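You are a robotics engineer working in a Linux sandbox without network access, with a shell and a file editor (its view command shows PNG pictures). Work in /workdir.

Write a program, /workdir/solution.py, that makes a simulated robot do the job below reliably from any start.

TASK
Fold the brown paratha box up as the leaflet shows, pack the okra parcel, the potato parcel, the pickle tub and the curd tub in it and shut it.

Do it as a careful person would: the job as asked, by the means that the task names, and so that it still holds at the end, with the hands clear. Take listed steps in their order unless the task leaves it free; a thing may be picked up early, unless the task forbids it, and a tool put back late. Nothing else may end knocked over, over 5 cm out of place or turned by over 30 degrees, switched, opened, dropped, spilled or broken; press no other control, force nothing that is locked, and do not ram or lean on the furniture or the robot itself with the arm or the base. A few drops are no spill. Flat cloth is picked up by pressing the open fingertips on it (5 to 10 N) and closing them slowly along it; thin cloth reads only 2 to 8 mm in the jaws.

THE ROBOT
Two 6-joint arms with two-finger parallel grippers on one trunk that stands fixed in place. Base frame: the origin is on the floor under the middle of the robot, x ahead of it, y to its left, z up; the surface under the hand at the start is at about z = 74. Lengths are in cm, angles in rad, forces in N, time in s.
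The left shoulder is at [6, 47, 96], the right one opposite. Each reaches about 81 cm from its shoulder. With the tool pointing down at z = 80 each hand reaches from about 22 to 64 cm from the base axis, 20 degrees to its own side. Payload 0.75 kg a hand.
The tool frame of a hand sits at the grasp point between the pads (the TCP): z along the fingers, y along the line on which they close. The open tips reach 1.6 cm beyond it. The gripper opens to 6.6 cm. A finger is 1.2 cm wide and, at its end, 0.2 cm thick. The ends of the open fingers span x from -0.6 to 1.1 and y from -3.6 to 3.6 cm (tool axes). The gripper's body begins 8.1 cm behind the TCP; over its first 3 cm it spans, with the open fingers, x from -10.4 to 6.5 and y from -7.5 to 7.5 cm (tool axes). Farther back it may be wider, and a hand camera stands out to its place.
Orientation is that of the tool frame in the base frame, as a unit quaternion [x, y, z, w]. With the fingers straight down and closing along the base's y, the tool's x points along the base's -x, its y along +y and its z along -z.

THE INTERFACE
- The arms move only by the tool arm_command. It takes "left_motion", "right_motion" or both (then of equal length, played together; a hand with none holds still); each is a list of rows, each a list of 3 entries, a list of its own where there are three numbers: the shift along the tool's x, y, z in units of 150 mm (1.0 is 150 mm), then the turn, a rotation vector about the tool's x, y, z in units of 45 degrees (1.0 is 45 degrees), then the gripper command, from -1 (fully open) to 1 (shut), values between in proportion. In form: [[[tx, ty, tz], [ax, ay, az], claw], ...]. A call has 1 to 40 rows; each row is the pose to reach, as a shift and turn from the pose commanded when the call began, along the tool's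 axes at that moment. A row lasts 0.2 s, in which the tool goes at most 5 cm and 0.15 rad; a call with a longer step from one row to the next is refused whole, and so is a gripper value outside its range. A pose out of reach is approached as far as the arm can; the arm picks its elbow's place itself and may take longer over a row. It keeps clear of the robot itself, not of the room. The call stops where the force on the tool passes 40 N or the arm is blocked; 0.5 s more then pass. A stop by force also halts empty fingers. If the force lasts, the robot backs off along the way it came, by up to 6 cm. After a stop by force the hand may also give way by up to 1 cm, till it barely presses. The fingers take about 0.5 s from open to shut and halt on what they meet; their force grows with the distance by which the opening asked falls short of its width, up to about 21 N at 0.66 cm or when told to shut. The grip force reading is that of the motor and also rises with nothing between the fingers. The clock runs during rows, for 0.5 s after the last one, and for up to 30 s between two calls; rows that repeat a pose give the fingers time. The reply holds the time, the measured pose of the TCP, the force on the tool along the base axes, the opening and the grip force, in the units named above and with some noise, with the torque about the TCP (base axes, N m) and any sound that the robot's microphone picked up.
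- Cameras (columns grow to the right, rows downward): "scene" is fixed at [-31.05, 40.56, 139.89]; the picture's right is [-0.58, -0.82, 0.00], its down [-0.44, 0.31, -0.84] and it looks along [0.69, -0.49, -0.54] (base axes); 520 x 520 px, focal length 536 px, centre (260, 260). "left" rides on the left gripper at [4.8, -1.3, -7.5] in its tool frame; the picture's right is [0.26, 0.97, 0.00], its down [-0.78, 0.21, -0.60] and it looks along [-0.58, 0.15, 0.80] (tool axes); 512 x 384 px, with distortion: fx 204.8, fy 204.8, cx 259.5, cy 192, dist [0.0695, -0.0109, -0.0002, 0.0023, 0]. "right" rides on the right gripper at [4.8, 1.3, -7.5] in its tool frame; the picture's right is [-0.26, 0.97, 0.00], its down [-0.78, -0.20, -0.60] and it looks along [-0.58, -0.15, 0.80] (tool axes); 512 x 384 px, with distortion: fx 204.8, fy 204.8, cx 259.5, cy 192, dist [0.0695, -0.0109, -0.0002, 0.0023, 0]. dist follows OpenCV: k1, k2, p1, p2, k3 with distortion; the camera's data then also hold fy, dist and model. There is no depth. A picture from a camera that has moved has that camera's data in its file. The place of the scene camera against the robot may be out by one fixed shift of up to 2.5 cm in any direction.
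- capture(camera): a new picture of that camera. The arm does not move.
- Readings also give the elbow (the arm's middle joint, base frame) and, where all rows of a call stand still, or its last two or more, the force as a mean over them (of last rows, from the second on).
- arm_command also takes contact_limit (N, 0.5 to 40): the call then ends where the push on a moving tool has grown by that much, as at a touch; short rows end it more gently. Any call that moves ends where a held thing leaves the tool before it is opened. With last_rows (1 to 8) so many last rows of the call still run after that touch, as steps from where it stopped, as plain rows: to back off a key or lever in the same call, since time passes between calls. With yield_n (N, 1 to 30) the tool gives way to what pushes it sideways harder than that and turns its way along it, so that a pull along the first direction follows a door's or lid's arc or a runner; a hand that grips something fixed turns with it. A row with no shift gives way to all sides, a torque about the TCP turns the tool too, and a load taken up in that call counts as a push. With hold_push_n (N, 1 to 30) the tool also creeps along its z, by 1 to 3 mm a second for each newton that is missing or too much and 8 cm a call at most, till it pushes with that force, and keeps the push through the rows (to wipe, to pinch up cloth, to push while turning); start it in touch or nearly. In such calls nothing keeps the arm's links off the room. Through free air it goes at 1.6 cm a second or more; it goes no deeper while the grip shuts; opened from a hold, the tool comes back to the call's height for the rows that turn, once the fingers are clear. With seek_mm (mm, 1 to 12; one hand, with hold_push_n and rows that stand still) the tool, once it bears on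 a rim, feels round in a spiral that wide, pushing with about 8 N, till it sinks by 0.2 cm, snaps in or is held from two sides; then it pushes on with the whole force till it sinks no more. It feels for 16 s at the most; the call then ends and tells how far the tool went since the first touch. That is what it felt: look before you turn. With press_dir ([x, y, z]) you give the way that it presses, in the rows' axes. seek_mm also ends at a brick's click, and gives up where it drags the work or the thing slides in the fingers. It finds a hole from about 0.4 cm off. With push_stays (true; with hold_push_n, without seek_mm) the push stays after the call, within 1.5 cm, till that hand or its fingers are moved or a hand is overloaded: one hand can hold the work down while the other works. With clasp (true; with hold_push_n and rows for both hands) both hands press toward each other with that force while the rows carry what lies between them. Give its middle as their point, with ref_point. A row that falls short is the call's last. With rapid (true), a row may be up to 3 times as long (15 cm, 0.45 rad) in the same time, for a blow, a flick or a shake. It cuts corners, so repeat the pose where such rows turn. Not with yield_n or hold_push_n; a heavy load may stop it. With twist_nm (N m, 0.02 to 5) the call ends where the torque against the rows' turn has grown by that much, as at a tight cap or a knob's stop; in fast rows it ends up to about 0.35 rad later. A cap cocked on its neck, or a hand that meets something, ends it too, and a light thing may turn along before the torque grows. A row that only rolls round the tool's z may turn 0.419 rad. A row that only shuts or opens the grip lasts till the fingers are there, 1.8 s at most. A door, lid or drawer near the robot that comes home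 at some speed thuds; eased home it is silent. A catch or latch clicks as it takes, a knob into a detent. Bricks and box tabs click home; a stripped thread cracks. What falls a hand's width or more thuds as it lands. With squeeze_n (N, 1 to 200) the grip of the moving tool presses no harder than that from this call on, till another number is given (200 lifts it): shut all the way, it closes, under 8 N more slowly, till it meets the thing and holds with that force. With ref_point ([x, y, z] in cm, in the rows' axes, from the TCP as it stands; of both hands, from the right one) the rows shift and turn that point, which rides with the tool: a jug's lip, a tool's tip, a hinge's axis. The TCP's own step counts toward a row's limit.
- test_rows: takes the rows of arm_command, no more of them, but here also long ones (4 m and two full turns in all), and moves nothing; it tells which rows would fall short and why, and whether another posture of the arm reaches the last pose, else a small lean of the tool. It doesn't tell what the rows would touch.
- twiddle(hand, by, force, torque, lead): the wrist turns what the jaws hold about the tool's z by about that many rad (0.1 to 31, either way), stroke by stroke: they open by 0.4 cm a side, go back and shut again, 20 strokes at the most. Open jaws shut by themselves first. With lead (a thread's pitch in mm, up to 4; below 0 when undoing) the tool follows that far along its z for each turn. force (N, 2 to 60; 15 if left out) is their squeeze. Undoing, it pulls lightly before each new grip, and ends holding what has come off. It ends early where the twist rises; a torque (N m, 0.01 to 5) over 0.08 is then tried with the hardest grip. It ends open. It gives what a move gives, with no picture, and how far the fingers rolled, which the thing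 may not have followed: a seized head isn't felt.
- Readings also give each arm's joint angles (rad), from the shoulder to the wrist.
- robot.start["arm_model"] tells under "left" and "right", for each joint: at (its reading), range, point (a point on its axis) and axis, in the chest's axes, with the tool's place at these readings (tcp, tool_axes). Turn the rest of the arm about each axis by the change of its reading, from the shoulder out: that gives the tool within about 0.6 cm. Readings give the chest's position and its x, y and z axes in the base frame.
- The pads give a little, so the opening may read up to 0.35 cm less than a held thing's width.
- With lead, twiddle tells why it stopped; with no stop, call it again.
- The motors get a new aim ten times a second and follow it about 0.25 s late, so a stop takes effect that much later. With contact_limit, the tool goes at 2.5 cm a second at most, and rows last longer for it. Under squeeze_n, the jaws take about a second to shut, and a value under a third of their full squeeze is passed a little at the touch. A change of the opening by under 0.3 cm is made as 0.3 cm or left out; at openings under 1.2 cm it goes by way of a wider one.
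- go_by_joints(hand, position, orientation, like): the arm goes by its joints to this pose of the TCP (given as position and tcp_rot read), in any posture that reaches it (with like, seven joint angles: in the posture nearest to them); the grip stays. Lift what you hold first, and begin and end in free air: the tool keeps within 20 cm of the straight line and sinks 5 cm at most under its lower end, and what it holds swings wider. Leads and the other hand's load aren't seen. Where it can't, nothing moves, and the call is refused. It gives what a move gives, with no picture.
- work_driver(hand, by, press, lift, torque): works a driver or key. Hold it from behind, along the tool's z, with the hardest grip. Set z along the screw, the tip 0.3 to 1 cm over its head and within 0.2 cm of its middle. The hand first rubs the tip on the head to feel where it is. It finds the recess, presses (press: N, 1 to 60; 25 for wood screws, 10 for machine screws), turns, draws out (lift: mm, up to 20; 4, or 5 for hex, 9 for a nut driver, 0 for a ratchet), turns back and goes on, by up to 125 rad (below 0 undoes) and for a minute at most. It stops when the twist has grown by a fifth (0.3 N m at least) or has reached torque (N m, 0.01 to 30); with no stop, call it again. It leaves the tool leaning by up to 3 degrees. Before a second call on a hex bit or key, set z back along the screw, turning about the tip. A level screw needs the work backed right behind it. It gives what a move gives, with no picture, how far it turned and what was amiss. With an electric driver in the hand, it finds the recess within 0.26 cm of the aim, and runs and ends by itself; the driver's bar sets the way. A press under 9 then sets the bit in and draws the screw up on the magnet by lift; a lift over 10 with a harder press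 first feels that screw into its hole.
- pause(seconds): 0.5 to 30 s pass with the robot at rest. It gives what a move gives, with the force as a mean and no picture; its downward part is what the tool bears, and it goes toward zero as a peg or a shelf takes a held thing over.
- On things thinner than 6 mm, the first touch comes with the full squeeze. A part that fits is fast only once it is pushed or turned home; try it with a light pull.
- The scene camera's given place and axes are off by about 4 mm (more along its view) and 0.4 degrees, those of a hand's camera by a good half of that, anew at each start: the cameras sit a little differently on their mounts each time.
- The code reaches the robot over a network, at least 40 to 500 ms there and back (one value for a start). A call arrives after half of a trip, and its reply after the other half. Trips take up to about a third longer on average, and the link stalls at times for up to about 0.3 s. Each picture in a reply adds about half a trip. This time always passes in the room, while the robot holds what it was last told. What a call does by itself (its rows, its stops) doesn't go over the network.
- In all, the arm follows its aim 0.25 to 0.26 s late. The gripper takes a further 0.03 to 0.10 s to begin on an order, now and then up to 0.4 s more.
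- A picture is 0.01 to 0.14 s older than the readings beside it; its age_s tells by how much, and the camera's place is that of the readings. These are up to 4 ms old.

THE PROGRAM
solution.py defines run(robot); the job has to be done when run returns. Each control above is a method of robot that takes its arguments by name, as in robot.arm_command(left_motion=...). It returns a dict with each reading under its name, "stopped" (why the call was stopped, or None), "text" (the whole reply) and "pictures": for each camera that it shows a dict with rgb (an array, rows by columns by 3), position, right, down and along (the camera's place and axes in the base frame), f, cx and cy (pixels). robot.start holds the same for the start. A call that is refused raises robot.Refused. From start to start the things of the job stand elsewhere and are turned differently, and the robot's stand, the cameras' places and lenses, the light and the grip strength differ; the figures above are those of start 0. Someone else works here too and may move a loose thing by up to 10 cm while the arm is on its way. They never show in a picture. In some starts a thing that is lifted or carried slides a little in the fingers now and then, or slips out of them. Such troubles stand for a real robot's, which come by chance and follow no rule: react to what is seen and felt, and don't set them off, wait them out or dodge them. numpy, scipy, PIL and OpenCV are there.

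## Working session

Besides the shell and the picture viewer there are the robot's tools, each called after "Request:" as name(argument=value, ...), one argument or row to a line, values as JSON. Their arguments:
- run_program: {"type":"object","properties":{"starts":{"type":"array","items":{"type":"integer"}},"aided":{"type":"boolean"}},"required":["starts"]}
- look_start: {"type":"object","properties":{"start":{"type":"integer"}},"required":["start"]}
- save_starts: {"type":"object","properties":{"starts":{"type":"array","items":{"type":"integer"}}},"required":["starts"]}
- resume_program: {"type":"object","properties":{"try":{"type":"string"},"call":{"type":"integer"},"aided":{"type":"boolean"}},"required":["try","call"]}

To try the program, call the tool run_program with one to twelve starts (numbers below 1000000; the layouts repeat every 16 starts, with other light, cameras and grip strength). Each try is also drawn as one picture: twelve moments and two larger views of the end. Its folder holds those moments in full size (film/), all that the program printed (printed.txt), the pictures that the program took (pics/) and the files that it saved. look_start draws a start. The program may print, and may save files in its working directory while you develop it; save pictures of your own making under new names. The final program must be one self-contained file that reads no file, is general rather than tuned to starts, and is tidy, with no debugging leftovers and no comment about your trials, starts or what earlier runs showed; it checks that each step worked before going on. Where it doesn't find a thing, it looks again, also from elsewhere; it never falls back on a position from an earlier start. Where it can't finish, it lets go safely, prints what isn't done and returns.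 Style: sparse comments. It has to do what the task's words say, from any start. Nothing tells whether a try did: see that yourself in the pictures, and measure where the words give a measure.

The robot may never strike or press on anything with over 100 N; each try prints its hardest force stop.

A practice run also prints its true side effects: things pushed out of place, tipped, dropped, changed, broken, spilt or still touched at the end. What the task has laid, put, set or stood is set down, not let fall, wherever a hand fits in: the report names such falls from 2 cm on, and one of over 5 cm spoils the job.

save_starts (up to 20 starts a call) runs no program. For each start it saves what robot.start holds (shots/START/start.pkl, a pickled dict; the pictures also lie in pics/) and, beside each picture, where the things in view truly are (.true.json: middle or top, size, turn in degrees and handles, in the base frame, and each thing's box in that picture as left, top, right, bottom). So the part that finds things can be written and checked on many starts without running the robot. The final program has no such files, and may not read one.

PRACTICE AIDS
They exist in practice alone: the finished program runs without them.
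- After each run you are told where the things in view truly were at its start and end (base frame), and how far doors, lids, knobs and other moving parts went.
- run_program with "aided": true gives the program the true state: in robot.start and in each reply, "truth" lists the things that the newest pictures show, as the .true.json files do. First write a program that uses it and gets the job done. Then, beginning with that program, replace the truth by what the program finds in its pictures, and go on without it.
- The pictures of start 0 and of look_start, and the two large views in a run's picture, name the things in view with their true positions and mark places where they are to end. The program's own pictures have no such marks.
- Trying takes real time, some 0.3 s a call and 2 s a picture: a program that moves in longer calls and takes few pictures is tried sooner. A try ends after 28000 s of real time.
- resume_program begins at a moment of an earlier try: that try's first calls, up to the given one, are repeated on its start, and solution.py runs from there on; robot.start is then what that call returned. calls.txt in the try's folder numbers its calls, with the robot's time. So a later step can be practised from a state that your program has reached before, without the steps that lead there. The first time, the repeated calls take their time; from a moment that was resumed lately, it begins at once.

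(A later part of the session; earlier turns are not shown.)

```bash
cd /workdir/src; cat pack.py dbg.py; cat go.sh mk.sh; cat probes/swing.py
```

```text
class Shut(Work):
    """Lifts the lid over from behind, then spans it with the open fingers, which bend its flap in behind the front wall."""

    title, tries = "shut the lid with its flaps inside", 5
    options = [(0,), (12,), (24,), (-12,)]
    shapes = [{}, {"back wall": 90, "lid": 20}, {"front wall": 0}]  # the last stands for the box sliding forward
    SWING = [(25, 10, 16), (45, 14, 14), (65, 16, 11), (80, 18, 9), (90, 20, 8), (90, 35, 9), (90, 50, 12), (90, 62, 14.5)]
    LOOKOUTS = (7, 25, 19), (-10, 24, 22)
    LOOSE, SPRUNG = {"back wall": (0, 96), "lid": (15, 99), "lid flap": (0, 99)}, (25, 38)

    @staticmethod
    def hinge(card, skew):
        return Crease(card, (0, -9.95), (0, -1), 1, skew)

    @staticmethod
    def spanning(k, lid, lean, gap, off=0.15):
        return k.pose(1, *on_lid(90, lid, 14.52, off), lean, gap)

    def tucking(self, k, lid, flap):
        along, down = vec(4.8, 0.2) + 3.2 * polar(flap)
        return self.spanning(k, lid, math.degrees(math.atan2(down, along)) + lid - 90, math.hypot(along, down))

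    def lifting(self, k, wall, lid, flap):
        """The way of the shut fingers down behind the lid, in under it and up with it."""
        swing = [station for station in self.SWING if sum(station[:2]) > min(wall + lid + 5, 135)]
        under, end = on_lid(wall, lid, swing[0][2], 3), on_lid(wall, lid, 19.22)
        if wall + lid < 30:
            under = vec(21, np.clip(end[1] - 1.2, 0.5, 1.5))
        behind = max(under[0], end[0], end[0] + 4.5 * polar(wall + lid + flap)[0]) + 2.2
        entry = [k.pose(0, *place, -50, 0) for place in ((behind, max(16, under[1])), (behind, max(2.5, under[1])), under)]
        return entry, [k.pose(1, *on_lid(w, l, d, 0.15), -50 + 0.6 * max(0, w + l - 125), 0) for w, l, d in swing]

    def poses(self, card, skew):
        k, slid = self.hinge(card, skew), self.hinge(card.posed(card.place + card.towards(0, 3)), skew)
        entry, swing = self.lifting(k, 18, 0, 60)
        look = Crease(card, (-5, -4), (0, -1), 1).pose(0, 0, 18, 0, 0)
        ways = [look] + entry + swing[::2] + [self.spanning(slid, 62, -34, FULL_GAP), self.tucking(slid, 81, 100), self.spanning(slid, 90, 0, 3)]
        return [("right", p, R) for p, R, _ in ways]

    def observe(self, lowest, *guesses):
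        """Has the left hand look at the lid from two places in front of the box; tells if it was made out."""
        card, shop, was = self.card, self.shop, self.card.state
        for wall, lid in guesses:
            card.state = was.copy()
            card["back wall"], card["lid"] = wall, lid
            shop.touched(dict(self.LOOSE, **{"back wall": (lowest, 96)}))
            for place in self.LOOKOUTS:
                shop.fly("left", *shop.vantage("left", card.at(0, 3, 3), card.at(*place)))
                share = shop.track("left")
            if share >= shop.SEEN:
                break
        self.rig.park("left", shop.over)
        return share >= shop.SEEN

    def done(self):
        return self.card["back wall"] + self.card["lid"] > 173 and self.card["lid flap"] > 60

    def do(self, skew):
        card, shop = self.card, self.shop
        k = self.hinge(card, skew)
        entry, swing = self.lifting(k, card["back wall"], card["lid"], card["lid flap"])
        shop.fly("right", *entry[0])
        self.go(*entry[1:], squeeze_n=200, within=0.3)
        try:
            self.move(*swing, step=1.5)
            self.move(*(self.spanning(k, 62, -34, gap) for gap in (0, 3, FULL_GAP)))
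            card.state[:2] += card.towards(0, 2)[:2]
            if not self.observe(84, (90, 52)):
                raise Balked
            self.tuck(self.hinge(card, skew))
        except Balked:
            card["back wall"], card["lid"] = self.SPRUNG
            shop.touched(self.LOOSE)
            raise

    def tuck(self, k):
        self.go(*(self.spanning(k, lid, lean, FULL_GAP) for lid, lean in ((62, -34), (66, -10), (70, 5))), step=0.8)
        for stations in (((70, 75), (70, 90), (70, 105), (70, 113)), ((75, 113), (80, 113)), ((81, 100),)):
            self.move(*(self.tucking(k, *station) for station in stations), step=0.3)
        self.move(*(self.spanning(k, *station) for station in ((82, 12, 5.6), (82, -8, 5.6), (85, -5, 3), (90, 0, 3))), step=0.6)
        self.move(*[self.spanning(k, 90, 0, 3)] * 2, push=-8 * UP)
        self.card["lid flap"] = 86
        self.move(self.spanning(k, 90, 0, 3, 2), step=1)
        self.move(self.spanning(k, 90, 0, 3, 14))

    def check(self, option):
        return self.observe(0, (90, 90), self.SPRUNG) and self.done()


Carry = collections.namedtuple("Carry", "item hand grasp source target")


class Pack(Shut):
    """Carries the things into the box; what one hand cannot bring there is first set down between the hands."""

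    title = "pack the box"
    GRASPS = list(itertools.product((0, 12, 24, -12), (0, 5, -5)))
    HAULS = list(itertools.product((0, 12, -12), (10, 13, 16, 19, 22, -10, -13, -16, -19, -22)))
    SPOTS = np.mgrid[24:53:2.0, -22:23:2.0].reshape(2, -1).T
    SEARCH = [(45, 14), (42, -6), (42, 32), (58, 8), (36, -26), (30, 10)]

    def __init__(self, shop, items):
        super().__init__(shop)
        self.items, self.overview, self.misses = items, None, collections.Counter()

    def liking(self, places):
        return super().liking(places) + np.minimum(-31 - places[:, 1], 0) / 4

    def slot(self, item, card):
        x, y, heading = item.slot
        return vec(*card.at(x, y, 0.2), card.heading + math.radians(heading))

    def poses(self, card, skew):
        return super().poses(card, skew) + [("right", *self.hold(self.slot(item, card), skew, 0)) for item in self.items[:2]]

    def packed(self, item):
        if item.place is None:
            return False
        off = item.place - self.slot(item, self.card)
        return np.abs(off[:2] @ rot_z(self.card.heading)[:2, :2]).max() < 1.1 and (isinstance(item, Tub) or abs(math.sin(off[3])) < 0.2)

    def check(self, option):
        return all(map(self.packed, self.items))

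    @staticmethod
    def hold(places, skew, tilt):
        """The pose of a hand that holds a thing at this place, with the fingers leaning sideways and along their closing line."""
        R = rot_z(places[..., 3] - math.pi / 2) @ rot_about(0, math.radians(tilt)) @ DOWN @ rot_y(math.radians(skew))
        return places[..., :3] + (1.1 + 0.012 * abs(tilt)) * UP - R @ vec(0.3, 0, 1.55), R

    def in_box(self, points):
        """How far points lie inside the walls of the box."""
        return 9.45 - np.abs((points[..., :2] - self.card.centre[:2]) @ rot_z(self.card.heading)[:2, :2]).max(-1)

    def free(self, item, points):
        """How far points are from the other things and the walls of the box."""
        others = [other.apart(points) for other in self.items if other is not item and other.place is not None]
        return np.minimum.reduce(others + [np.abs(self.in_box(points))])

    def spare(self, hand, places, grasp):
        p, R = self.hold(places, *grasp)
        return np.minimum(self.rig.arms[hand].slack(p, R), self.rig.arms[hand].slack(p + 7 * UP, R))

    def ease(self, hand, item, places):
        """For each grasp and place: the merit of the best way round to hold the thing, and the place turned that way."""
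        turned = places[:, None] + item.TURNS[:, None] * (0, 0, 0, 1)
        tips = np.array([(x * (item.WIDTH / 2 + 0.7), y * 0.7, 0) for x in (1, -1) for y in (1, -1)])
        room = self.free(item, turned[..., None, :3] + tips @ rot_z(-turned[..., 3])).min(-1) + 0.5
        merit = []
        for skew, tilt in self.GRASPS:
            slack = np.minimum(self.spare(hand, turned, (skew, tilt)), np.minimum(room, 1))
            spin = np.abs(self.rig.arms[hand].joints_for(*self.hold(turned, skew, tilt))[0][..., 5])
            cost = 0.1 * spin + abs(skew) / 120 + abs(tilt) / 6 + 0.25 * self.misses[item, hand, (skew, tilt)]
            merit.append(slack - 1 + 4 * np.minimum(slack - 0.2, 0) - cost)
        return np.max(merit, -1), turned[np.arange(len(places)), np.argmax(merit, -1)]

    def leg(self, hand, item, sources, targets):
        """The merits of carries from a place to places, or from places to a place, and a function that gives one of them."""
        (take, sources), (put, targets) = self.ease(hand, item, sources), self.ease(hand, item, targets)
        merit, grasp = (take + put).max(0), (take + put).argmax(0)
        return merit, lambda k: Carry(item, hand, self.GRASPS[grasp[k]], *(ends[grasp[k], k % ends.shape[1]] for ends in (sources, targets)))

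    def spots(self, item):
        """Places on the bare table where a thing can be set down."""
        headings = np.radians(np.arange(0, 180, 30) if isinstance(item, Parcel) else [0])
        places = np.array([(x, y, TABLE, heading) for x, y in self.SPOTS for heading in headings])
        points, room, view = item.outline(places, 1.5, 0.7), self.shop.room, self.overview
        pixels = view.project(points)
        covered = (view.sample(view.clear, pixels) - view.sample(view.bare, pixels)).mean(1)
        slack = np.minimum.reduce([room.clearance(points), points[..., 0].min(1) - room.edge, self.free(item, points).min(1) - 1,
                                   -2 - self.in_box(points).max(1), 2 - 6 * covered])
        return places[slack > 0], np.minimum(slack[slack > 0], 1.5) / 2

    def carry(self, item, aside=False):
        """The next carry of a thing on its way into the box; with `aside`, one that ends on the table."""
        here, slot = item.place[None], self.slot(item, self.card)[None]
        merit, carry = max((self.leg(hand, item, here, slot) for hand in HANDS), key=lambda leg: leg[0][0])
        best, way = -np.inf if aside else merit[0], carry(0)
        spots, liking = self.spots(item) if best < -2 else ([], [])
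        if len(spots):
            onward = np.maximum(*(self.leg(hand, item, spots, slot)[0] for hand in HANDS)) + liking - 1
            for hand in HANDS:
                merit, carry = self.leg(hand, item, here, spots)
                if (merit + onward).max() > best:
                    best, way = (merit + onward).max(), carry((merit + onward).argmax())
        if best < -25:
            raise Trouble("the hands do not reach the " + item.name)
        return way

    def haul(self, item):
        """For a thing that only leaning fingers reach: a slide along their closing line, till they can stand upright."""
        ways = []
        for hand, turn, (skew, tilt) in itertools.product(HANDS, item.TURNS, self.HAULS):
            source = item.place + (0, 0, 0, turn)
            targets = source - np.sign(tilt) * np.arange(1.5, 12, 0.25)[:, None] * vec(*polar(math.degrees(source[3])), 0, 0)
            near, slack = self.spare(hand, targets, (skew, 0)) > 0.6, self.spare(hand, source, (skew, tilt))
            if near.any() and slack > -0.2:
                cost = abs(tilt) / 10 + abs(skew) / 120 + near.argmax() / 40 + 0.25 * self.misses[item, hand, (skew, tilt)]
                ways.append((cost - 3 * min(slack, 0.2), Carry(item, hand, (skew, tilt), source, targets[near.argmax()])))
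        if not ways:
            raise Trouble("the hands do not reach the " + item.name)
        return min(ways, key=lambda way: way[0])[1]

    def route(self, item):
        """What to move next for the sake of a thing: the thing itself, or another that bars its way."""
        turned = item.place + item.TURNS[:, None] * (0, 0, 0, 1)
        if max(self.spare(hand, turned, grasp).max() for hand in HANDS for grasp in self.GRASPS) > 0:
            return self.carry(item)
        way = self.haul(item)
        track = item.outline(np.linspace(way.source, way.target, 6), 0.6, 0)
        barring = [other for other in self.items if other is not item and other.place is not None and other.apart(track).min() < 0]
        return self.carry(barring[0], aside=True) if barring else way

    def foot(self, point):
        return TABLE + (0.2 if self.in_box(point) > 0 else 0.4 if self.shop.room.clearance(point[None] * (1, 1, 0) + TABLE * UP) < -1 else 0)

    def sight(self, item, view, near, reach):
        """Looks for a thing round a place, but not where another one has shown more plainly; tells if it is there."""
        score, place = item.spot(view, vec(*near[:2], self.foot(near[:3])), reach)
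        if score > 0.55:
            score, place = item.spot(view, vec(*place[:2], self.foot(place[:3])), 0.5)
        rivals = [other.score for other in self.items if other is not item and other.place is not None and other.apart(place) < 1.5]
        if score <= max(rivals + [0.55]):
            return False
        item.score, item.place = score, place
        return True

    def find(self, item):
        """Looks for a thing round where it was last seen, then all over the table."""
        shop = self.shop
        for x, y in ([] if item.place is None else [item.place[:2]]) + self.SEARCH + [self.card.centre[:2]]:
            hand, target = HANDS[int(y < -12)], vec(x, y, TABLE + 2)
            self.rig.park(partner(hand), shop.over)
            shop.fly(hand, *shop.vantage(hand, target, target + (-10, 5 if hand == "left" else -5, 22)))
            self.overview = shop.eyes.view(hand)
            found = [other for other in self.items if (other is item or not self.packed(other)) and self.sight(other, self.overview, target, 27)]
            if item in found:
                return
        raise Trouble("the %s was not found" % item.name)

    def fetch(self, item, hand, grasp, source, target):
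        """Hovers over a thing, and moves it if it is where the hand expects it."""
        rig, shop = self.rig, self.shop
        (p, R), gap = self.hold(source, *grasp), 6.2 - 0.035 * abs(grasp[1])
        rig.park(partner(hand), shop.over)
        shop.fly(hand, p + 8 * UP, R, gap)
        seen = self.sight(item, shop.eyes.view(hand), source, 12)
        turn = wrap(2 * (item.place[3] - source[3])) / 2 if isinstance(item, Parcel) else 0
        if seen and (np.linalg.norm(item.place[:2] - source[:2]) > 1.3 or abs(turn) > 0.15):
            return
        self.misses[item, hand, grasp] += 1
        if not seen:
            return self.find(item)
        source = vec(*item.place[:3], source[3] + turn)
        p, R = self.hold(source, *grasp)
        self.go((p + 3 * UP, R), hand=hand)
        self.move((p, R), hand=hand, step=1.0)
        if rig.pose(hand)[0][2] > p[2] + 0.7:
            raise Balked
        rig.grip(hand, 0, squeeze_n=5)
        rig.grip(hand, 0)
        if grasp in self.HAULS:
            stations = zip(np.linspace(source, target, 7)[1:], np.linspace(grasp[1], 0, 7)[1:])
            arrived = rig.go(hand, *(self.hold(place, grasp[0], tilt) for place, tilt in stations), step=0.6, within=0.3)
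        elif not (arrived := self.bring(hand, item, *self.hold(target, *grasp))):
            self.bring(hand, item, p, R)
        p, R = rig.goal(hand)
        rig.grip(hand, min(rig.gap(hand) + 1.0, FULL_GAP))
        self.move((p + 3 * UP, R), (p + 8 * UP, R, gap), hand=hand)
        item.place = target if arrived else vec(*p[:2], *item.place[2:])
        view = shop.eyes.view(hand)
        self.recheck(view)
        if not (arrived and self.sight(item, view, target, 6)):
            self.find(item)

    def recheck(self, view):
        """Takes a proper look at the box if a picture suggests that it has moved."""
        card = self.card.posed()
        seen = len(card.outline_in(view, card.state)[0]) > 120 and card.track([view], {}) > 0.7
        if seen and np.abs((card.place - self.card.place) * (1, 1, 12)).max() > 1:
            self.shop.touched()
            self.shop.look_from(*self.poses(self.card, 0)[0])

    def holds(self, hand, item):
        return item.WIDTH - 0.9 < self.rig.gap(hand) < item.WIDTH + 0.7

    def bring(self, hand, item, p, R):
        """Lifts the held thing no higher than need be and sets it down at a pose; tells if nothing went amiss."""
        rig = self.rig
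        p0, R0 = rig.goal(hand)
        height = p[2] + (7.5 if self.in_box(np.linspace(p0, p, 12)).max() > -8 else 4.9)
        return (self.holds(hand, item) and rig.go(hand, (vec(*p0[:2], height), R0), within=0.3, carrying=True)
                and self.holds(hand, item) and rig.fly(hand, p + 4 * UP, R, 0, height, carrying=True)
                and rig.go(hand, (p + 3.1 * UP, R), carrying=True) and self.holds(hand, item)
                and rig.move(hand, (p + 0.05 * UP, R), step=0.8, carrying=True))

    def do(self, skew):
        for item in self.items:
            for _ in range(12):
                if item.place is None:
                    self.find(item)
                if self.packed(item):
                    break
                way = self.route(item)
                try:
                    self.fetch(*way)
                except Balked:
                    self.shop.withdraw(1.2)
                    self.find(way.item)
            else:
                raise Trouble("could not pack the " + item.name)


import sys, types, pickle, os, time as _time, traceback
np.set_printoptions(precision=2, suppress=True, linewidth=250)
_log = open("log.txt", "w", buffering=1)
def log(*a):
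    print(*a, file=_log)
_STD = ("stops so far", "time", "left_", "right_", "left j", "right j", "chest")
_short = lambda k: "".join(w[0] for w in k.split())
class Spy:
    def __init__(s, robot):
        s.robot, s.start, s.Refused, s.calls, s.truth, s.rig, s.unsure = robot, robot.start, robot.Refused, 0, {}, None, ()
        s.take(robot.start); s.shown, s.until = {}, 1e9
    def take(s, r):
        for t in r.get("truth") or []:
            s.truth[t["name"].replace("brown paratha box ", "")] = dict(t, call=s.calls)
    def brief(s):
        b = s.truth.get("brown paratha box")
        if not b: return ""
        return "| %s %.0f %s " % (b["centre"], (b["yaw"] % 360) - 180, b["tilt"] or "") + " ".join("%s=%.0f" % (_short(k), t["now"]) for k, t in sorted(s.truth.items()) if "now" in t and abs(t["now"]) > 0.9 and t["call"] == s.calls)
    def moved(s):
        out = ""
        for k, t in s.truth.items():
            if "now" not in t and "centre" in t and k != "brown paratha box":
                v = np.r_[t["centre"], t.get("yaw", 0) / 15, t.get("tilt", 0) / 15]
                if k in s.shown and np.abs(v - s.shown[k]).max() > 0.15: out += " MOVED %s %s y%.0f t%.0f" % (k, t["centre"], t.get("yaw", 0), t.get("tilt", 0))
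                if k not in s.shown or np.abs(v - s.shown[k]).max() > 0.15: s.shown[k] = v
        return out
    def __getattr__(s, name):
        def call(**kw):
            r = getattr(s.robot, name)(**kw)
            s.calls += 1; s.take(r)
            if name == "arm_command" and s.rig:
                rig = s.rig; rig.reading = r
                h = "left" if "left_motion" in kw else "right"
                extra = [l[:110] for l in r["text"].split("\n") if not l.startswith(_STD)]
                p, R = rig.pose(h); g, G = rig.goal(h)
                log(s.calls, "t%.1f" % r["time"], h[0], len(kw[h + "_motion"]), "at", p, "err", p - g, np.degrees(rotvec(R @ G.T)).round(1), "F", rig.force(h), "gap", rig.gap(h), r[h + "_finger_force"], *extra, s.brief() + s.moved())
            return r
        return call
SPY = None
def after(cls, name):
    def deco(f):
        old = getattr(cls, name)
        def new(self, *a, **k):
            out = old(self, *a, **k); f(self, out, *a, **k); return out
        setattr(cls, name, new)
    return deco
def before(cls, name):
    def deco(f):
        old = getattr(cls, name)
        def new(self, *a, **k):
            f(self, *a, **k); return old(self, *a, **k)
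        setattr(cls, name, new)
    return deco
def true_state(card):
    T = SPY.truth; s = card.state.copy()
    if "brown paratha box" not in T: return s
    b = T["brown paratha box"]
    s[:2] = b["centre"][:2]; s[5] = wrap(math.radians(b["yaw"] + 180))
    for n in card.NAMES[1:]:
        if n in T: s[card.index(n)] = math.radians(T[n].get("now", 0))
    return s
def compare(card, *tag):
    s = true_state(card); e = card.state - s
    log("SEE", SPY.calls, *tag, card.state[:2], "%.0f" % math.degrees(card.heading), "err", e[:2], "%.1f" % math.degrees(wrap(e[5])),
        " ".join("%s=%.0f/%.0f" % (_short(n), card[n], math.degrees(s[card.index(n)])) for n in card.NAMES[1:] if abs(wrap(e[card.index(n)])) > 0.09 or n in getattr(SPY, "unsure", ())))
@after(Rig, "__init__")
def _(rig, out, robot): SPY.rig = rig
@after(Rig, "look")
def _(rig, pic, camera):
    ok, jpg = cv2.imencode(".png", np.asarray(pic["rgb"], np.uint8))
    pickle.dump(dict(pic=dict(pic, rgb=jpg), truth=SPY.truth, error={h: a.error for h, a in rig.arms.items()}, state=SPY.eyes.card.state.copy(), unsure=dict(SPY.job.shop.unsure) if SPY.job.shop else {}, locked=SPY.eyes.card.locked, tints=SPY.eyes.tints[camera].astype(np.float32) if camera in HANDS else None), open("p%04d.pkl" % SPY.calls, "wb"))
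@after(Eyes, "__init__")
def _(eyes, out, rig): SPY.eyes = eyes
@after(Eyes, "sighting")
def _(eyes, s, view):
    if not s: log("CAL no sighting", SPY.calls)
@after(Eyes, "adjust")
def _(eyes, ok, S):
    if not ok or len(S) > 15: log("CAL", SPY.calls, len(S), ok)
@after(Eyes, "calibrate")
def _(eyes, out):
    compare(eyes.card, "calibrated")
def name_of(w): return getattr(w, "title", type(w).__name__)
@after(Shop, "track")
def _(shop, share, hand):
    SPY.unsure = tuple(shop.unsure); compare(shop.card, hand[0] + str(len(shop.views)), "share %.2f" % share)
@after(Shop, "plan")
def _(shop, plan, work):
    b, s, m = shop.rate(work, shop.card.place[None])
    log("PLAN", SPY.calls, name_of(work), "here", work.options[b[0]], "slack %.1f room %.1f" % (s[0], shop.room_for(work.shapes, shop.card.place[None])[0]), *(("->", plan[1] * (1, 1, 57.3), plan[2]) if plan else ()))
@before(Shop, "withdraw")
def _(shop, *a): log("BALK", SPY.calls, traceback.format_exc().strip().split("\n")[-6:-2])
import random
@after(Fold, "take")
def _(w, out, k, rest): log("TAKE", SPY.calls, w.name, "rest %.0f inside %.1f depth %.2f" % (rest, *out), "skew", k.skew)
@after(Fold, "pick")
def _(w, out, k, rest): log("TAKE", SPY.calls, w.name, "rest %.0f inside %.1f depth %.2f" % (rest, *out), "skew", k.skew, "pick sq %.1f" % w.rig.squeeze(w.hand))
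@after(Fold, "swing")
def _(w, out, *a): log("BEND", SPY.calls, "to %.0f" % out)
@after(Pack, "recheck")
def _(w, *a): SPY.unsure = (); compare(w.card, "recheck share 0.00")
@after(Fold, "bend")
def _(w, out, *a): log("BEND", SPY.calls, "to %.0f" % out)
@before(Shop, "hover")
def _(shop, *a):
    if shop.rig.reading["time"] > SPY.until: SPY.until = 1e9; raise Trouble("time is up")
@before(Pack, "fetch")
def _(w, *a):
    if w.rig.reading["time"] > SPY.until: SPY.until = 1e9; raise Trouble("time is up")
@after(Pack, "route")
def _(w, r, item): log("ROUTE", SPY.calls, r[0].name, r[1], r[2], r[3] * (1, 1, 1, 57.3), r[4] * (1, 1, 1, 57.3))
@after(Pack, "sight")
def _(w, ok, item, view, near, reach):
    t = SPY.truth.get(item.name)
    if t and (ok or reach < 20):
        e = item.place[:3] - vec(*t["centre"][:2], t["foot_top_z"][0]) if ok else ""
        log("ITEM", SPY.calls, item.name, ok, "%.2f" % item.score, t["centre"], "err", e, "%.0f" % math.degrees(wrap(2 * (item.place[3] - math.radians(t["yaw"]))) / 2) if ok and "parcel" in item.name else "")
@after(Pack, "bring")
def _(w, ok, hand, item, *a): log("BRING", SPY.calls, item.name, ok, w.rig.gap(hand))
BUDGET = dict(survey=400, sides=420, ears=280, inner_wall=220, front_wall=170, roll=300, lid_flaps=520, back_ears=130, back_wall=250, pack=520, shut=220)
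def save(job, k):
    robot, job.rig.robot = job.rig.robot, None
    views, job.shop.views = job.shop.views, []
    pickle.dump((dict(job.__dict__, steps=None), SPY.calls, SPY.truth), open("ck%d.pkl" % k, "wb"))
    job.rig.robot, job.shop.views = robot, views
    log("CK", k, "call", SPY.calls, "t %.0f" % job.rig.reading["time"], "real %.0f" % (_time.time() - _T0), "next", job.steps[k].__name__ if k < len(job.steps) else "")
_T0 = _time.time()
_m = sys.modules["sol"] = types.ModuleType("sol")
for _n, _c in list(globals().items()):
    if isinstance(_c, type) and _c.__module__ == Rig.__module__ and _c is not Rig or _c is Rig: setattr(_m, _n, _c)
for _c in vars(_m).values():
    if isinstance(_c, type): _c.__module__ = "sol"
def drive(robot, last=99, resume=None):
    global SPY
    SPY = Spy(robot); job = SPY.job = Job(SPY); first = 0
    if robot.start["time"] > 5:
        import glob
        for f in glob.glob("/workdir/runs/%s/ck*.pkl" % resume):
            d, calls, truth = pickle.load(open(f, "rb"))
            if abs(d["rig"].reading["time"] - robot.start["time"]) < 6 and np.abs(d["rig"].joints("right") - job.rig.joints("right")).max() < 0.01:
                first = int(re.search(r"ck(\d+)", f)[1]); job.__dict__.update(d, steps=job.steps)
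                job.rig.robot, job.rig.reading, SPY.calls, SPY.rig, SPY.eyes = SPY, robot.start, calls, job.rig, job.eyes
                SPY.truth = dict(truth, **SPY.truth); break
        else: log("FAIL no checkpoint"); return
    for k in range(first, min(last, len(job.steps))):
        SPY.until = job.rig.reading["time"] + BUDGET[job.steps[k].__name__]
        try:
            job.steps[k]()
        except Exception as e:
            log("FAIL", SPY.calls, job.steps[k].__name__, repr(e))
            if not isinstance(e, Trouble): log(traceback.format_exc())
            if not job.shop: return
            job.shop.withdraw()
        save(job, k + 1)
        if job.rig.reading["time"] > 1900: break
    log("END")
#!/bin/bash
# go.sh [last step] [resume glob]
cd /workdir/src
printf 'def run(robot):\n    drive(robot, %s, "%s")\n' "${1:-99}" "$2" > /tmp/runner.py
./mk.sh $(ls kin.py rig.py see.py eyes.py room.py shop.py works.py items.py pack.py job.py -U 2>/dev/null) dbg.py /tmp/runner.py
#!/bin/bash
cd /workdir/src; cat "$@" > ../solution.py; python3 -m py_compile ../solution.py

import json
def pick(self, k, rest):
    rig, hand, (out, depth), lean = self.rig, self.hand, flap_edge(self.width, rest), -2.2
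    V = self.V = self.rnd.choice(VARIANTS)
    self.go(*(k.pose(1, out + 0.4, height, lean, FULL_GAP) for height in (2.5, 0.45)), within=0.1, squeeze_n=200)
    inside, table = rig.gap(hand) - out - 0.4, np.inf
    for force in (6, 14):
        self.bear(k, [k.pose(-1, -inside, 0.17, lean, rig.gap(hand), FULL_GAP)] * 2, -force * UP)
    for _ in range(9):
        outer, inner = self.tip(k, 1)[1], self.tip(k, -1)[1]
        if inner > 0.9:
            raise Balked
        table = min(table, outer)
        if outer > table + self.HAIR and inner - outer < 0.2:
            break
        lean += max(0.2, 5 * (inner - outer - 0.135 + self.HAIR))
        self.bear(k, [k.pose(-1, -inside, 0.17, lean, rig.gap(hand), FULL_GAP)], -20 * UP)
    inside, push = -self.tip(k, -1)[0], -20 * UP - max(V["in1"], 3) * k.out
    gap = inside + out
    for _ in range(3):
        self.bear(k, [k.pose(-1, -inside, 0.17, lean, gap, gap - 0.55)] * 3, push, squeeze_n=V["sq"])
        gap = rig.gap(hand)
        if rig.squeeze(hand) > 0.45 * V["sq"]:
            break
    self.sq = rig.squeeze(hand)
    k.point = k.point + (self.tip(k, 1)[0] - out + 0.05) * k.out
    inside = -self.tip(k, -1)[0]
    lift = [k.pose(-1, -inside, 0.17, lean + more, gap, gap - V["nip"]) for more in (0.4, 0.8, 1.3, 2, 3, 5, 7.5)]
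    rows = rig.rows(hand, lift, 1.0, 0.14, -20 * UP - V["in1"] * k.out, k.offset(-1, gap))
    self.mid = None
    if not V["merge"]:
        rig.play(hand, rows, squeeze_n=V["sq"]); rows = ()
        self.mid = SPY.truth.get(self.name, {}).get("now", 0), rig.squeeze(hand)
    angles, ways = zip(*self.arc(k, [*np.arange(rest + 16, 42, 8), 44, 47, 50, 53], inside, depth, V["nip2"]))
    rows = rig.rows(hand, ways, 2, 0.14, -26 * UP - V["in2"] * k.out, k.offset(-1, gap), after=rows)
    rig.play(hand, rows, squeeze_n=V["sq"], carrying=True)
    self.rec = dict(call=SPY.calls, name=self.name, V=V["name"], skew=k.skew, inside=inside, sq=self.sq, mid=self.mid, peak=SPY.truth.get(self.name, {}).get("now", 0), end=rig.squeeze(hand), after=-self.tip(k, -1)[0])
    return inside, depth
VARIANTS = [dict(name="E", merge=True, sq=5, nip=0.6, nip2=0.8, in1=3, in2=3),
            dict(name="F", merge=True, sq=3.5, nip=0.6, nip2=0.8, in1=2, in2=2),
            dict(name="G", merge=True, sq=7, nip=0.6, nip2=0.8, in1=0, in2=-1)]
def do(self, *option):
    k, rest = self.crease(self.card, *option), self.rest()
    self.trim = np.zeros(3)
    pick(self, k, rest)
    self.card[self.name] = max(0, 0.61 * (self.rec["peak"] - 16))
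    self.release(k, self.shop.aside(self, option)[1:])
    self.rec["rest"] = SPY.truth.get(self.name, {}).get("now", 0)
    print(json.dumps(self.rec, default=float), file=OUT)
Fold.do = do
Fold.done = lambda self: self.rec["rest"] > 5
Fold.gained = lambda self: True
Fold.tries = 7

def run(robot):
    global SPY, OUT
    SPY = Spy(robot); job = SPY.job = Job(SPY)
    job.survey(); shop, rig = job.shop, job.rig
    rnd = random.Random(int(1000 * robot.start["right_position"][0]))
    OUT = open("swings.txt", "w", buffering=1)
    works = [Fold(shop, "right side", (-9.6, 0), (-1, 0), -1, 5.19, 171, 87, (2, -2, -5, 5)),
             Fold(shop, "right lid wing", (-9.24, -26.5), (-1, 0), -1, 4.52, 174, 88, (0, 2, -2)),
             Fold(shop, "left side", (9.6, 0), (1, 0), 1, 5.19, 171, 87, (2, -2, -5, 5)),
             Fold(shop, "left lid wing", (9.24, -26.5), (1, 0), 1, 4.52, 174, 88, (0, 2, -2)),
             Fold(shop, "lid flap", (0, -34.45), (0, -1), 1, 4.49, 120, 55, (0, 2, -2))]
    t0 = rig.reading["time"]
    for w in works:
        w.rnd = rnd
        if rig.reading["time"] > t0 + 250: break
        try: shop.carry_out(w)
        except Trouble as e: log("FAIL", SPY.calls, e)
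    log("END")
```

```bash
cd /workdir/src; ./mk.sh kin.py rig.py see.py eyes.py room.py shop.py works.py items.py pack.py job.py main.py; cp ../solution.py /workdir/final_081.py; wc ../solution.py; head -30 ../solution.py
```

```text
  2131  13122 106643 ../solution.py
import collections
import copy
import itertools
import math
import re

import cv2
import numpy as np
from scipy.ndimage import distance_transform_edt, map_coordinates, maximum_filter
from scipy.optimize import least_squares
from scipy.spatial.transform import Rotation

cv2.setNumThreads(1)

HANDS = ("left", "right")
UP = np.array([0.0, 0.0, 1.0])
TABLE = 74.0
TRUNK = 17.4
FULL_GAP = 6.6


def partner(hand):
    return HANDS[hand == "left"]


def vec(*v):
    return np.array(v, float)


def unit(v):
```

Request:
run_program(
  starts=[100,101,102,103,104,105,106,107,108,109,110,111],
)

```text
start 100: the program ran to its end; ended at 1432 s after 925 calls; force stops 0; side effects: none; picture: runs/081_start100/film.png
truly, at the start (base frame, cm): brown paratha box middle [43.6, -25.6, 74.1], turned 175.0 degrees; okra parcel middle [63.8, 14.5, 75.6], turned 148.0 degrees; brown paratha box inside top [43.6, -25.7, 74.2], turned 175.0 degrees; potato parcel middle [58.0, 18.1, 75.6], turned 149.0 degrees; pickle tub middle [57.6, 3.9, 75.8], turned 149.0 degrees; curd tub middle [51.4, 7.7, 75.8], turned 149.0 degrees; brown paratha box right front ear middle [32.6, -11.9, 74.1], turned to -0.0 degrees (shut 90.0, open 0.0); brown paratha box front wall middle [44.7, -13.1, 74.1], turned to -0.0 degrees (shut 90.0, open 0.0); brown paratha box right side middle [31.4, -24.5, 74.1], turned to 0.0 degrees (shut 90.0, open 0.0); brown paratha box wall top middle [45.0, -10.3, 74.1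], turned to -0.0 degrees (shut 90.0, open 0.0); brown paratha box inner wall middle [45.2, -7.5, 74.1], turned to -0.0 degrees (shut 90.0, open 0.0); order tray middle [58.4, 12.2, 74.6], turned 149.0 degrees; brown paratha box left front ear middle [56.9, -14.1, 74.1], turned to -0.0 degrees (shut 90.0, open 0.0); brown paratha box right back ear middle [30.3, -37.0, 74.1], turned to 0.0 degrees (shut 90.0, open 0.0); brown paratha box left side middle [55.8, -26.7, 74.1], turned to 0.0 degrees (shut 90.0, open 0.0); brown paratha box back wall middle [42.5, -38.1, 74.1], turned to -0.0 degrees (shut 90.0, open 0.0)
truly, at the end (base frame, cm): brown paratha box inside top [33.6, -19.9, 74.2], turned -160.0 degrees; brown paratha box right back ear middle [30.5, -31.3, 76.7], turned to 89.5 degrees (shut 90.0, open 0.0); brown paratha box back wall middle [37.1, -29.3, 76.7], turned to 87.7 degrees (shut 90.0, open 0.0); brown paratha box right lid wing middle [25.2, -23.1, 77.1], turned to 97.3 degrees (shut 90.0, open 0.0); brown paratha box right side middle [24.5, -23.2, 76.7], turned to 89.3 degrees (shut 90.0, open 0.0); brown paratha box lid middle [33.8, -20.3, 79.2], turned to 92.6 degrees (shut 90.0, open 0.0); okra tiffin tier middle [52.3, 62.5, 76.4], turned -90.0 degrees
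truly, parts that move: brown paratha box right front ear turns from 90 (shut) to 0 (open) degrees: -0 at the start, -74 to 124.3 on the way, 89.6 at the end; brown paratha box front wall turns from 90 (shut) to 0 (open) degrees: -0 at the start, -1.1 to 90.5 on the way, 89.5 at the end; brown paratha box right side turns from 90 (shut) to 0 (open) degrees: 0 at the start, 0 to 163.5 on the way, 89.3 at the end; brown paratha box wall top turns from 90 (shut) to 0 (open) degrees: -0 at the start, -0.4 to 88.4 on the way, 85.8 at the end; brown paratha box inner wall turns from 90 (shut) to 0 (open) degrees: -0 at the start, -0.1 to 151.8 on the way, 93.4 at the end; brown paratha box left front ear turns from 90 (shut) to 0 (open) degrees: -0 at the start, -79.6 to 132.9 on the way, 89.6 at the end; brown paratha box right back ear turns from 90 (shut) to 0 (open) degrees: 0 at the start, -78.7 to 169.4 on the way, 89.5 at the end; brown paratha box left side turns from 90 (shut) to 0 (open) degrees: 0 at the start, 0 to 168 on the way, 90 at the end
The box is folded, packed and shut.

start 101: the program ran to its end; ended at 1754 s after 911 calls; force stops 1, the hardest at 40 N; side effects: none; picture: runs/081_start101/film.png
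truly, at the start (base frame, cm): brown paratha box middle [49.7, -27.2, 74.1], turned -171.0 degrees; okra parcel middle [58.0, 9.8, 75.6], turned 136.0 degrees; brown paratha box inside top [49.8, -27.4, 74.2], turned -171.0 degrees; potato parcel middle [53.0, 14.4, 75.6], turned 138.0 degrees; pickle tub middle [49.8, 0.6, 75.8], turned 137.0 degrees; curd tub middle [44.5, 5.5, 75.8], turned 137.0 degrees; brown paratha box right side middle [37.7, -29.2, 74.1], turned to 0.0 degrees (shut 90.0, open 0.0); brown paratha box right front ear middle [35.7, -16.7, 74.1], turned to -0.0 degrees (shut 90.0, open 0.0); brown paratha box front wall middle [47.7, -14.8, 74.1], turned to -0.0 degrees (shut 90.0, open 0.0); brown paratha box wall top middle [47.3, -12.0, 74.1], turned to -0.0 degrees (shut 90.0, open 0.0); brown paratha box inner wall middle [46.8, -9.3, 74.1], turned to -0.0 degrees (shut 90.0, open 0.0); brown paratha box right back ear middle [39.7, -41.5, 74.1], turned to 0.0 degrees (shut 90.0, open 0.0); brown paratha box back wall middle [51.7, -39.7, 74.1], turned to -0.0 degrees (shut 90.0, open 0.0); order tray middle [52.2, 8.6, 74.6], turned 137.0 degrees; brown paratha box left side middle [61.8, -25.3, 74.1], turned to 0.0 degrees (shut 90.0, open 0.0); brown paratha box left front ear middle [59.8, -12.8, 74.1], turned to -0.0 degrees (shut 90.0, open 0.0)
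truly, at the end (base frame, cm): brown paratha box middle [47.9, -25.1, 74.1], turned 156.0 degrees; brown paratha box back wall middle [43.8, -34.3, 76.7], turned to 87.8 degrees (shut 90.0, open 0.0); brown paratha box lid middle [47.7, -25.6, 79.0], turned to 93.8 degrees (shut 90.0, open 0.0); brown paratha box right lid wing middle [39.6, -21.7, 76.9], turned to 98.8 degrees (shut 90.0, open 0.0); brown paratha box right side middle [39.1, -21.3, 76.7], turned to 89.4 degrees (shut 90.0, open 0.0); brown paratha box left side middle [56.7, -29.0, 76.7], turned to 89.4 degrees (shut 90.0, open 0.0)
truly, parts that move: brown paratha box right side turns from 90 (shut) to 0 (open) degrees: 0 at the start, 0 to 165.2 on the way, 89.4 at the end; brown paratha box right front ear turns from 90 (shut) to 0 (open) degrees: -0 at the start, -78.1 to 132.8 on the way, 89.6 at the end; brown paratha box front wall turns from 90 (shut) to 0 (open) degrees: -0 at the start, -3.1 to 90.5 on the way, 89.5 at the end; brown paratha box wall top turns from 90 (shut) to 0 (open) degrees: -0 at the start, -0.1 to 88.1 on the way, 85.6 at the end; brown paratha box inner wall turns from 90 (shut) to 0 (open) degrees: -0 at the start, -0.1 to 150.7 on the way, 93.6 at the end; brown paratha box right back ear turns from 90 (shut) to 0 (open) degrees: 0 at the start, -82 to 168.9 on the way, 89.5 at the end; brown paratha box back wall turns from 90 (shut) to 0 (open) degrees: -0 at the start, -1.4 to 90.5 on the way, 87.8 at the end; brown paratha box left side turns from 90 (shut) to 0 (open) degrees: 0 at the start, 0 to 164.9 on the way, 89.4 at the end
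The box is folded, packed and shut.

start 102: the program ran to its end; ended at 1774 s after 932 calls; force stops 0; side effects: none; picture: runs/081_start102/film.png
truly, at the start (base frame, cm): brown paratha box middle [38.6, -13.0, 74.1], turned 173.0 degrees; okra parcel middle [44.7, 30.8, 75.6], turned -138.0 degrees; brown paratha box inside top [38.6, -13.2, 74.2], turned 173.0 degrees; potato parcel middle [39.7, 26.2, 75.6], turned -136.0 degrees; pickle tub middle [53.2, 21.9, 75.8], turned -137.0 degrees; curd tub middle [47.9, 17.0, 75.8], turned -137.0 degrees; order tray middle [45.5, 25.0, 74.6], turned -137.0 degrees; brown paratha box right side middle [26.5, -11.6, 74.1], turned to 0.0 degrees (shut 90.0, open 0.0); brown paratha box right front ear middle [28.0, 1.0, 74.1], turned to -0.0 degrees (shut 90.0, open 0.0); brown paratha box front wall middle [40.1, -0.6, 74.1], turned to -0.0 degrees (shut 90.0, open 0.0); brown paratha box right back ear middle [25.0, -24.0, 74.1], turned to 0.0 degrees (shut 90.0, open 0.0); brown paratha box wall top middle [40.4, 2.3, 74.1], turned to -0.0 degrees (shut 90.0, open 0.0); brown paratha box inner wall middle [40.8, 5.0, 74.1], turned to -0.0 degrees (shut 90.0, open 0.0); brown paratha box back wall middle [37.1, -25.5, 74.1], turned to -0.0 degrees (shut 90.0, open 0.0); brown paratha box left side middle [50.7, -14.5, 74.1], turned to 0.0 degrees (shut 90.0, open 0.0); brown paratha box left front ear middle [52.2, -1.9, 74.1], turned to -0.0 degrees (shut 90.0, open 0.0)
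truly, at the end (base frame, cm): brown paratha box inside top [34.3, -20.1, 74.2], turned -163.0 degrees; brown paratha box back wall middle [37.1, -29.6, 76.7], turned to 87.8 degrees (shut 90.0, open 0.0); order tray middle [45.5, 25.0, 74.6], turned -137.0 degrees; brown paratha box right lid wing middle [25.7, -22.7, 77.1], turned to 98.2 degrees (shut 90.0, open 0.0); brown paratha box lid middle [34.4, -20.5, 79.2], turned to 92.9 degrees (shut 90.0, open 0.0); brown paratha box right side middle [25.0, -22.7, 76.7], turned to 89.3 degrees (shut 90.0, open 0.0); brown paratha box left side middle [43.4, -17.2, 76.7], turned to 89.7 degrees (shut 90.0, open 0.0)
truly, parts that move: brown paratha box right side turns from 90 (shut) to 0 (open) degrees: 0 at the start, 0 to 163.8 on the way, 89.3 at the end; brown paratha box right front ear turns from 90 (shut) to 0 (open) degrees: -0 at the start, -74.9 to 130.1 on the way, 89.6 at the end; brown paratha box front wall turns from 90 (shut) to 0 (open) degrees: -0 at the start, -2.3 to 90.5 on the way, 89.5 at the end; brown paratha box right back ear turns from 90 (shut) to 0 (open) degrees: 0 at the start, -79.9 to 172 on the way, 89.5 at the end; brown paratha box wall top turns from 90 (shut) to 0 (open) degrees: -0 at the start, -0.3 to 88.4 on the way, 85.8 at the end; brown paratha box inner wall turns from 90 (shut) to 0 (open) degrees: -0 at the start, -0.1 to 148.8 on the way, 93.4 at the end; brown paratha box back wall turns from 90 (shut) to 0 (open) degrees: -0 at the start, -0.9 to 90.5 on the way, 87.8 at the end; brown paratha box left side turns from 90 (shut) to 0 (open) degrees: 0 at the start, 0 to 160.7 on the way, 89.7 at the end
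The box is folded, packed and shut.

start 103: the program ran to its end; ended at 1653 s after 971 calls; force stops 1, the hardest at 43 N; side effects: none; picture: runs/081_start103/film.png
truly, at the start (base frame, cm): brown paratha box middle [33.8, -26.0, 74.1], turned 155.0 degrees; okra parcel middle [48.6, 15.3, 75.6], turned 179.0 degrees; brown paratha box inside top [33.8, -26.1, 74.2], turned 155.0 degrees; potato parcel middle [41.8, 15.3, 75.6], turned -179.0 degrees; pickle tub middle [48.7, 3.0, 75.8], turned 180.0 degrees; curd tub middle [41.5, 3.0, 75.8], turned 180.0 degrees; brown paratha box front wall middle [39.1, -14.6, 74.1], turned to -0.0 degrees (shut 90.0, open 0.0); brown paratha box wall top middle [40.3, -12.0, 74.1], turned to -0.0 degrees (shut 90.0, open 0.0); brown paratha box right side middle [22.7, -20.9, 74.1], turned to 0.0 degrees (shut 90.0, open 0.0); brown paratha box left side middle [44.9, -31.1, 74.1], turned to -0.0 degrees (shut 90.0, open 0.0); brown paratha box inner wall middle [41.5, -9.5, 74.1], turned to -0.0 degrees (shut 90.0, open 0.0); brown paratha box right front ear middle [28.1, -9.4, 74.1], turned to -0.0 degrees (shut 90.0, open 0.0); brown paratha box left front ear middle [50.2, -19.6, 74.1], turned to -0.0 degrees (shut 90.0, open 0.0); brown paratha box back wall middle [28.6, -37.4, 74.1], turned to -0.0 degrees (shut 90.0, open 0.0); brown paratha box left back ear middle [39.6, -42.4, 74.1], turned to 0.0 degrees (shut 90.0, open 0.0); order tray middle [45.2, 10.5, 74.6], turned 180.0 degrees
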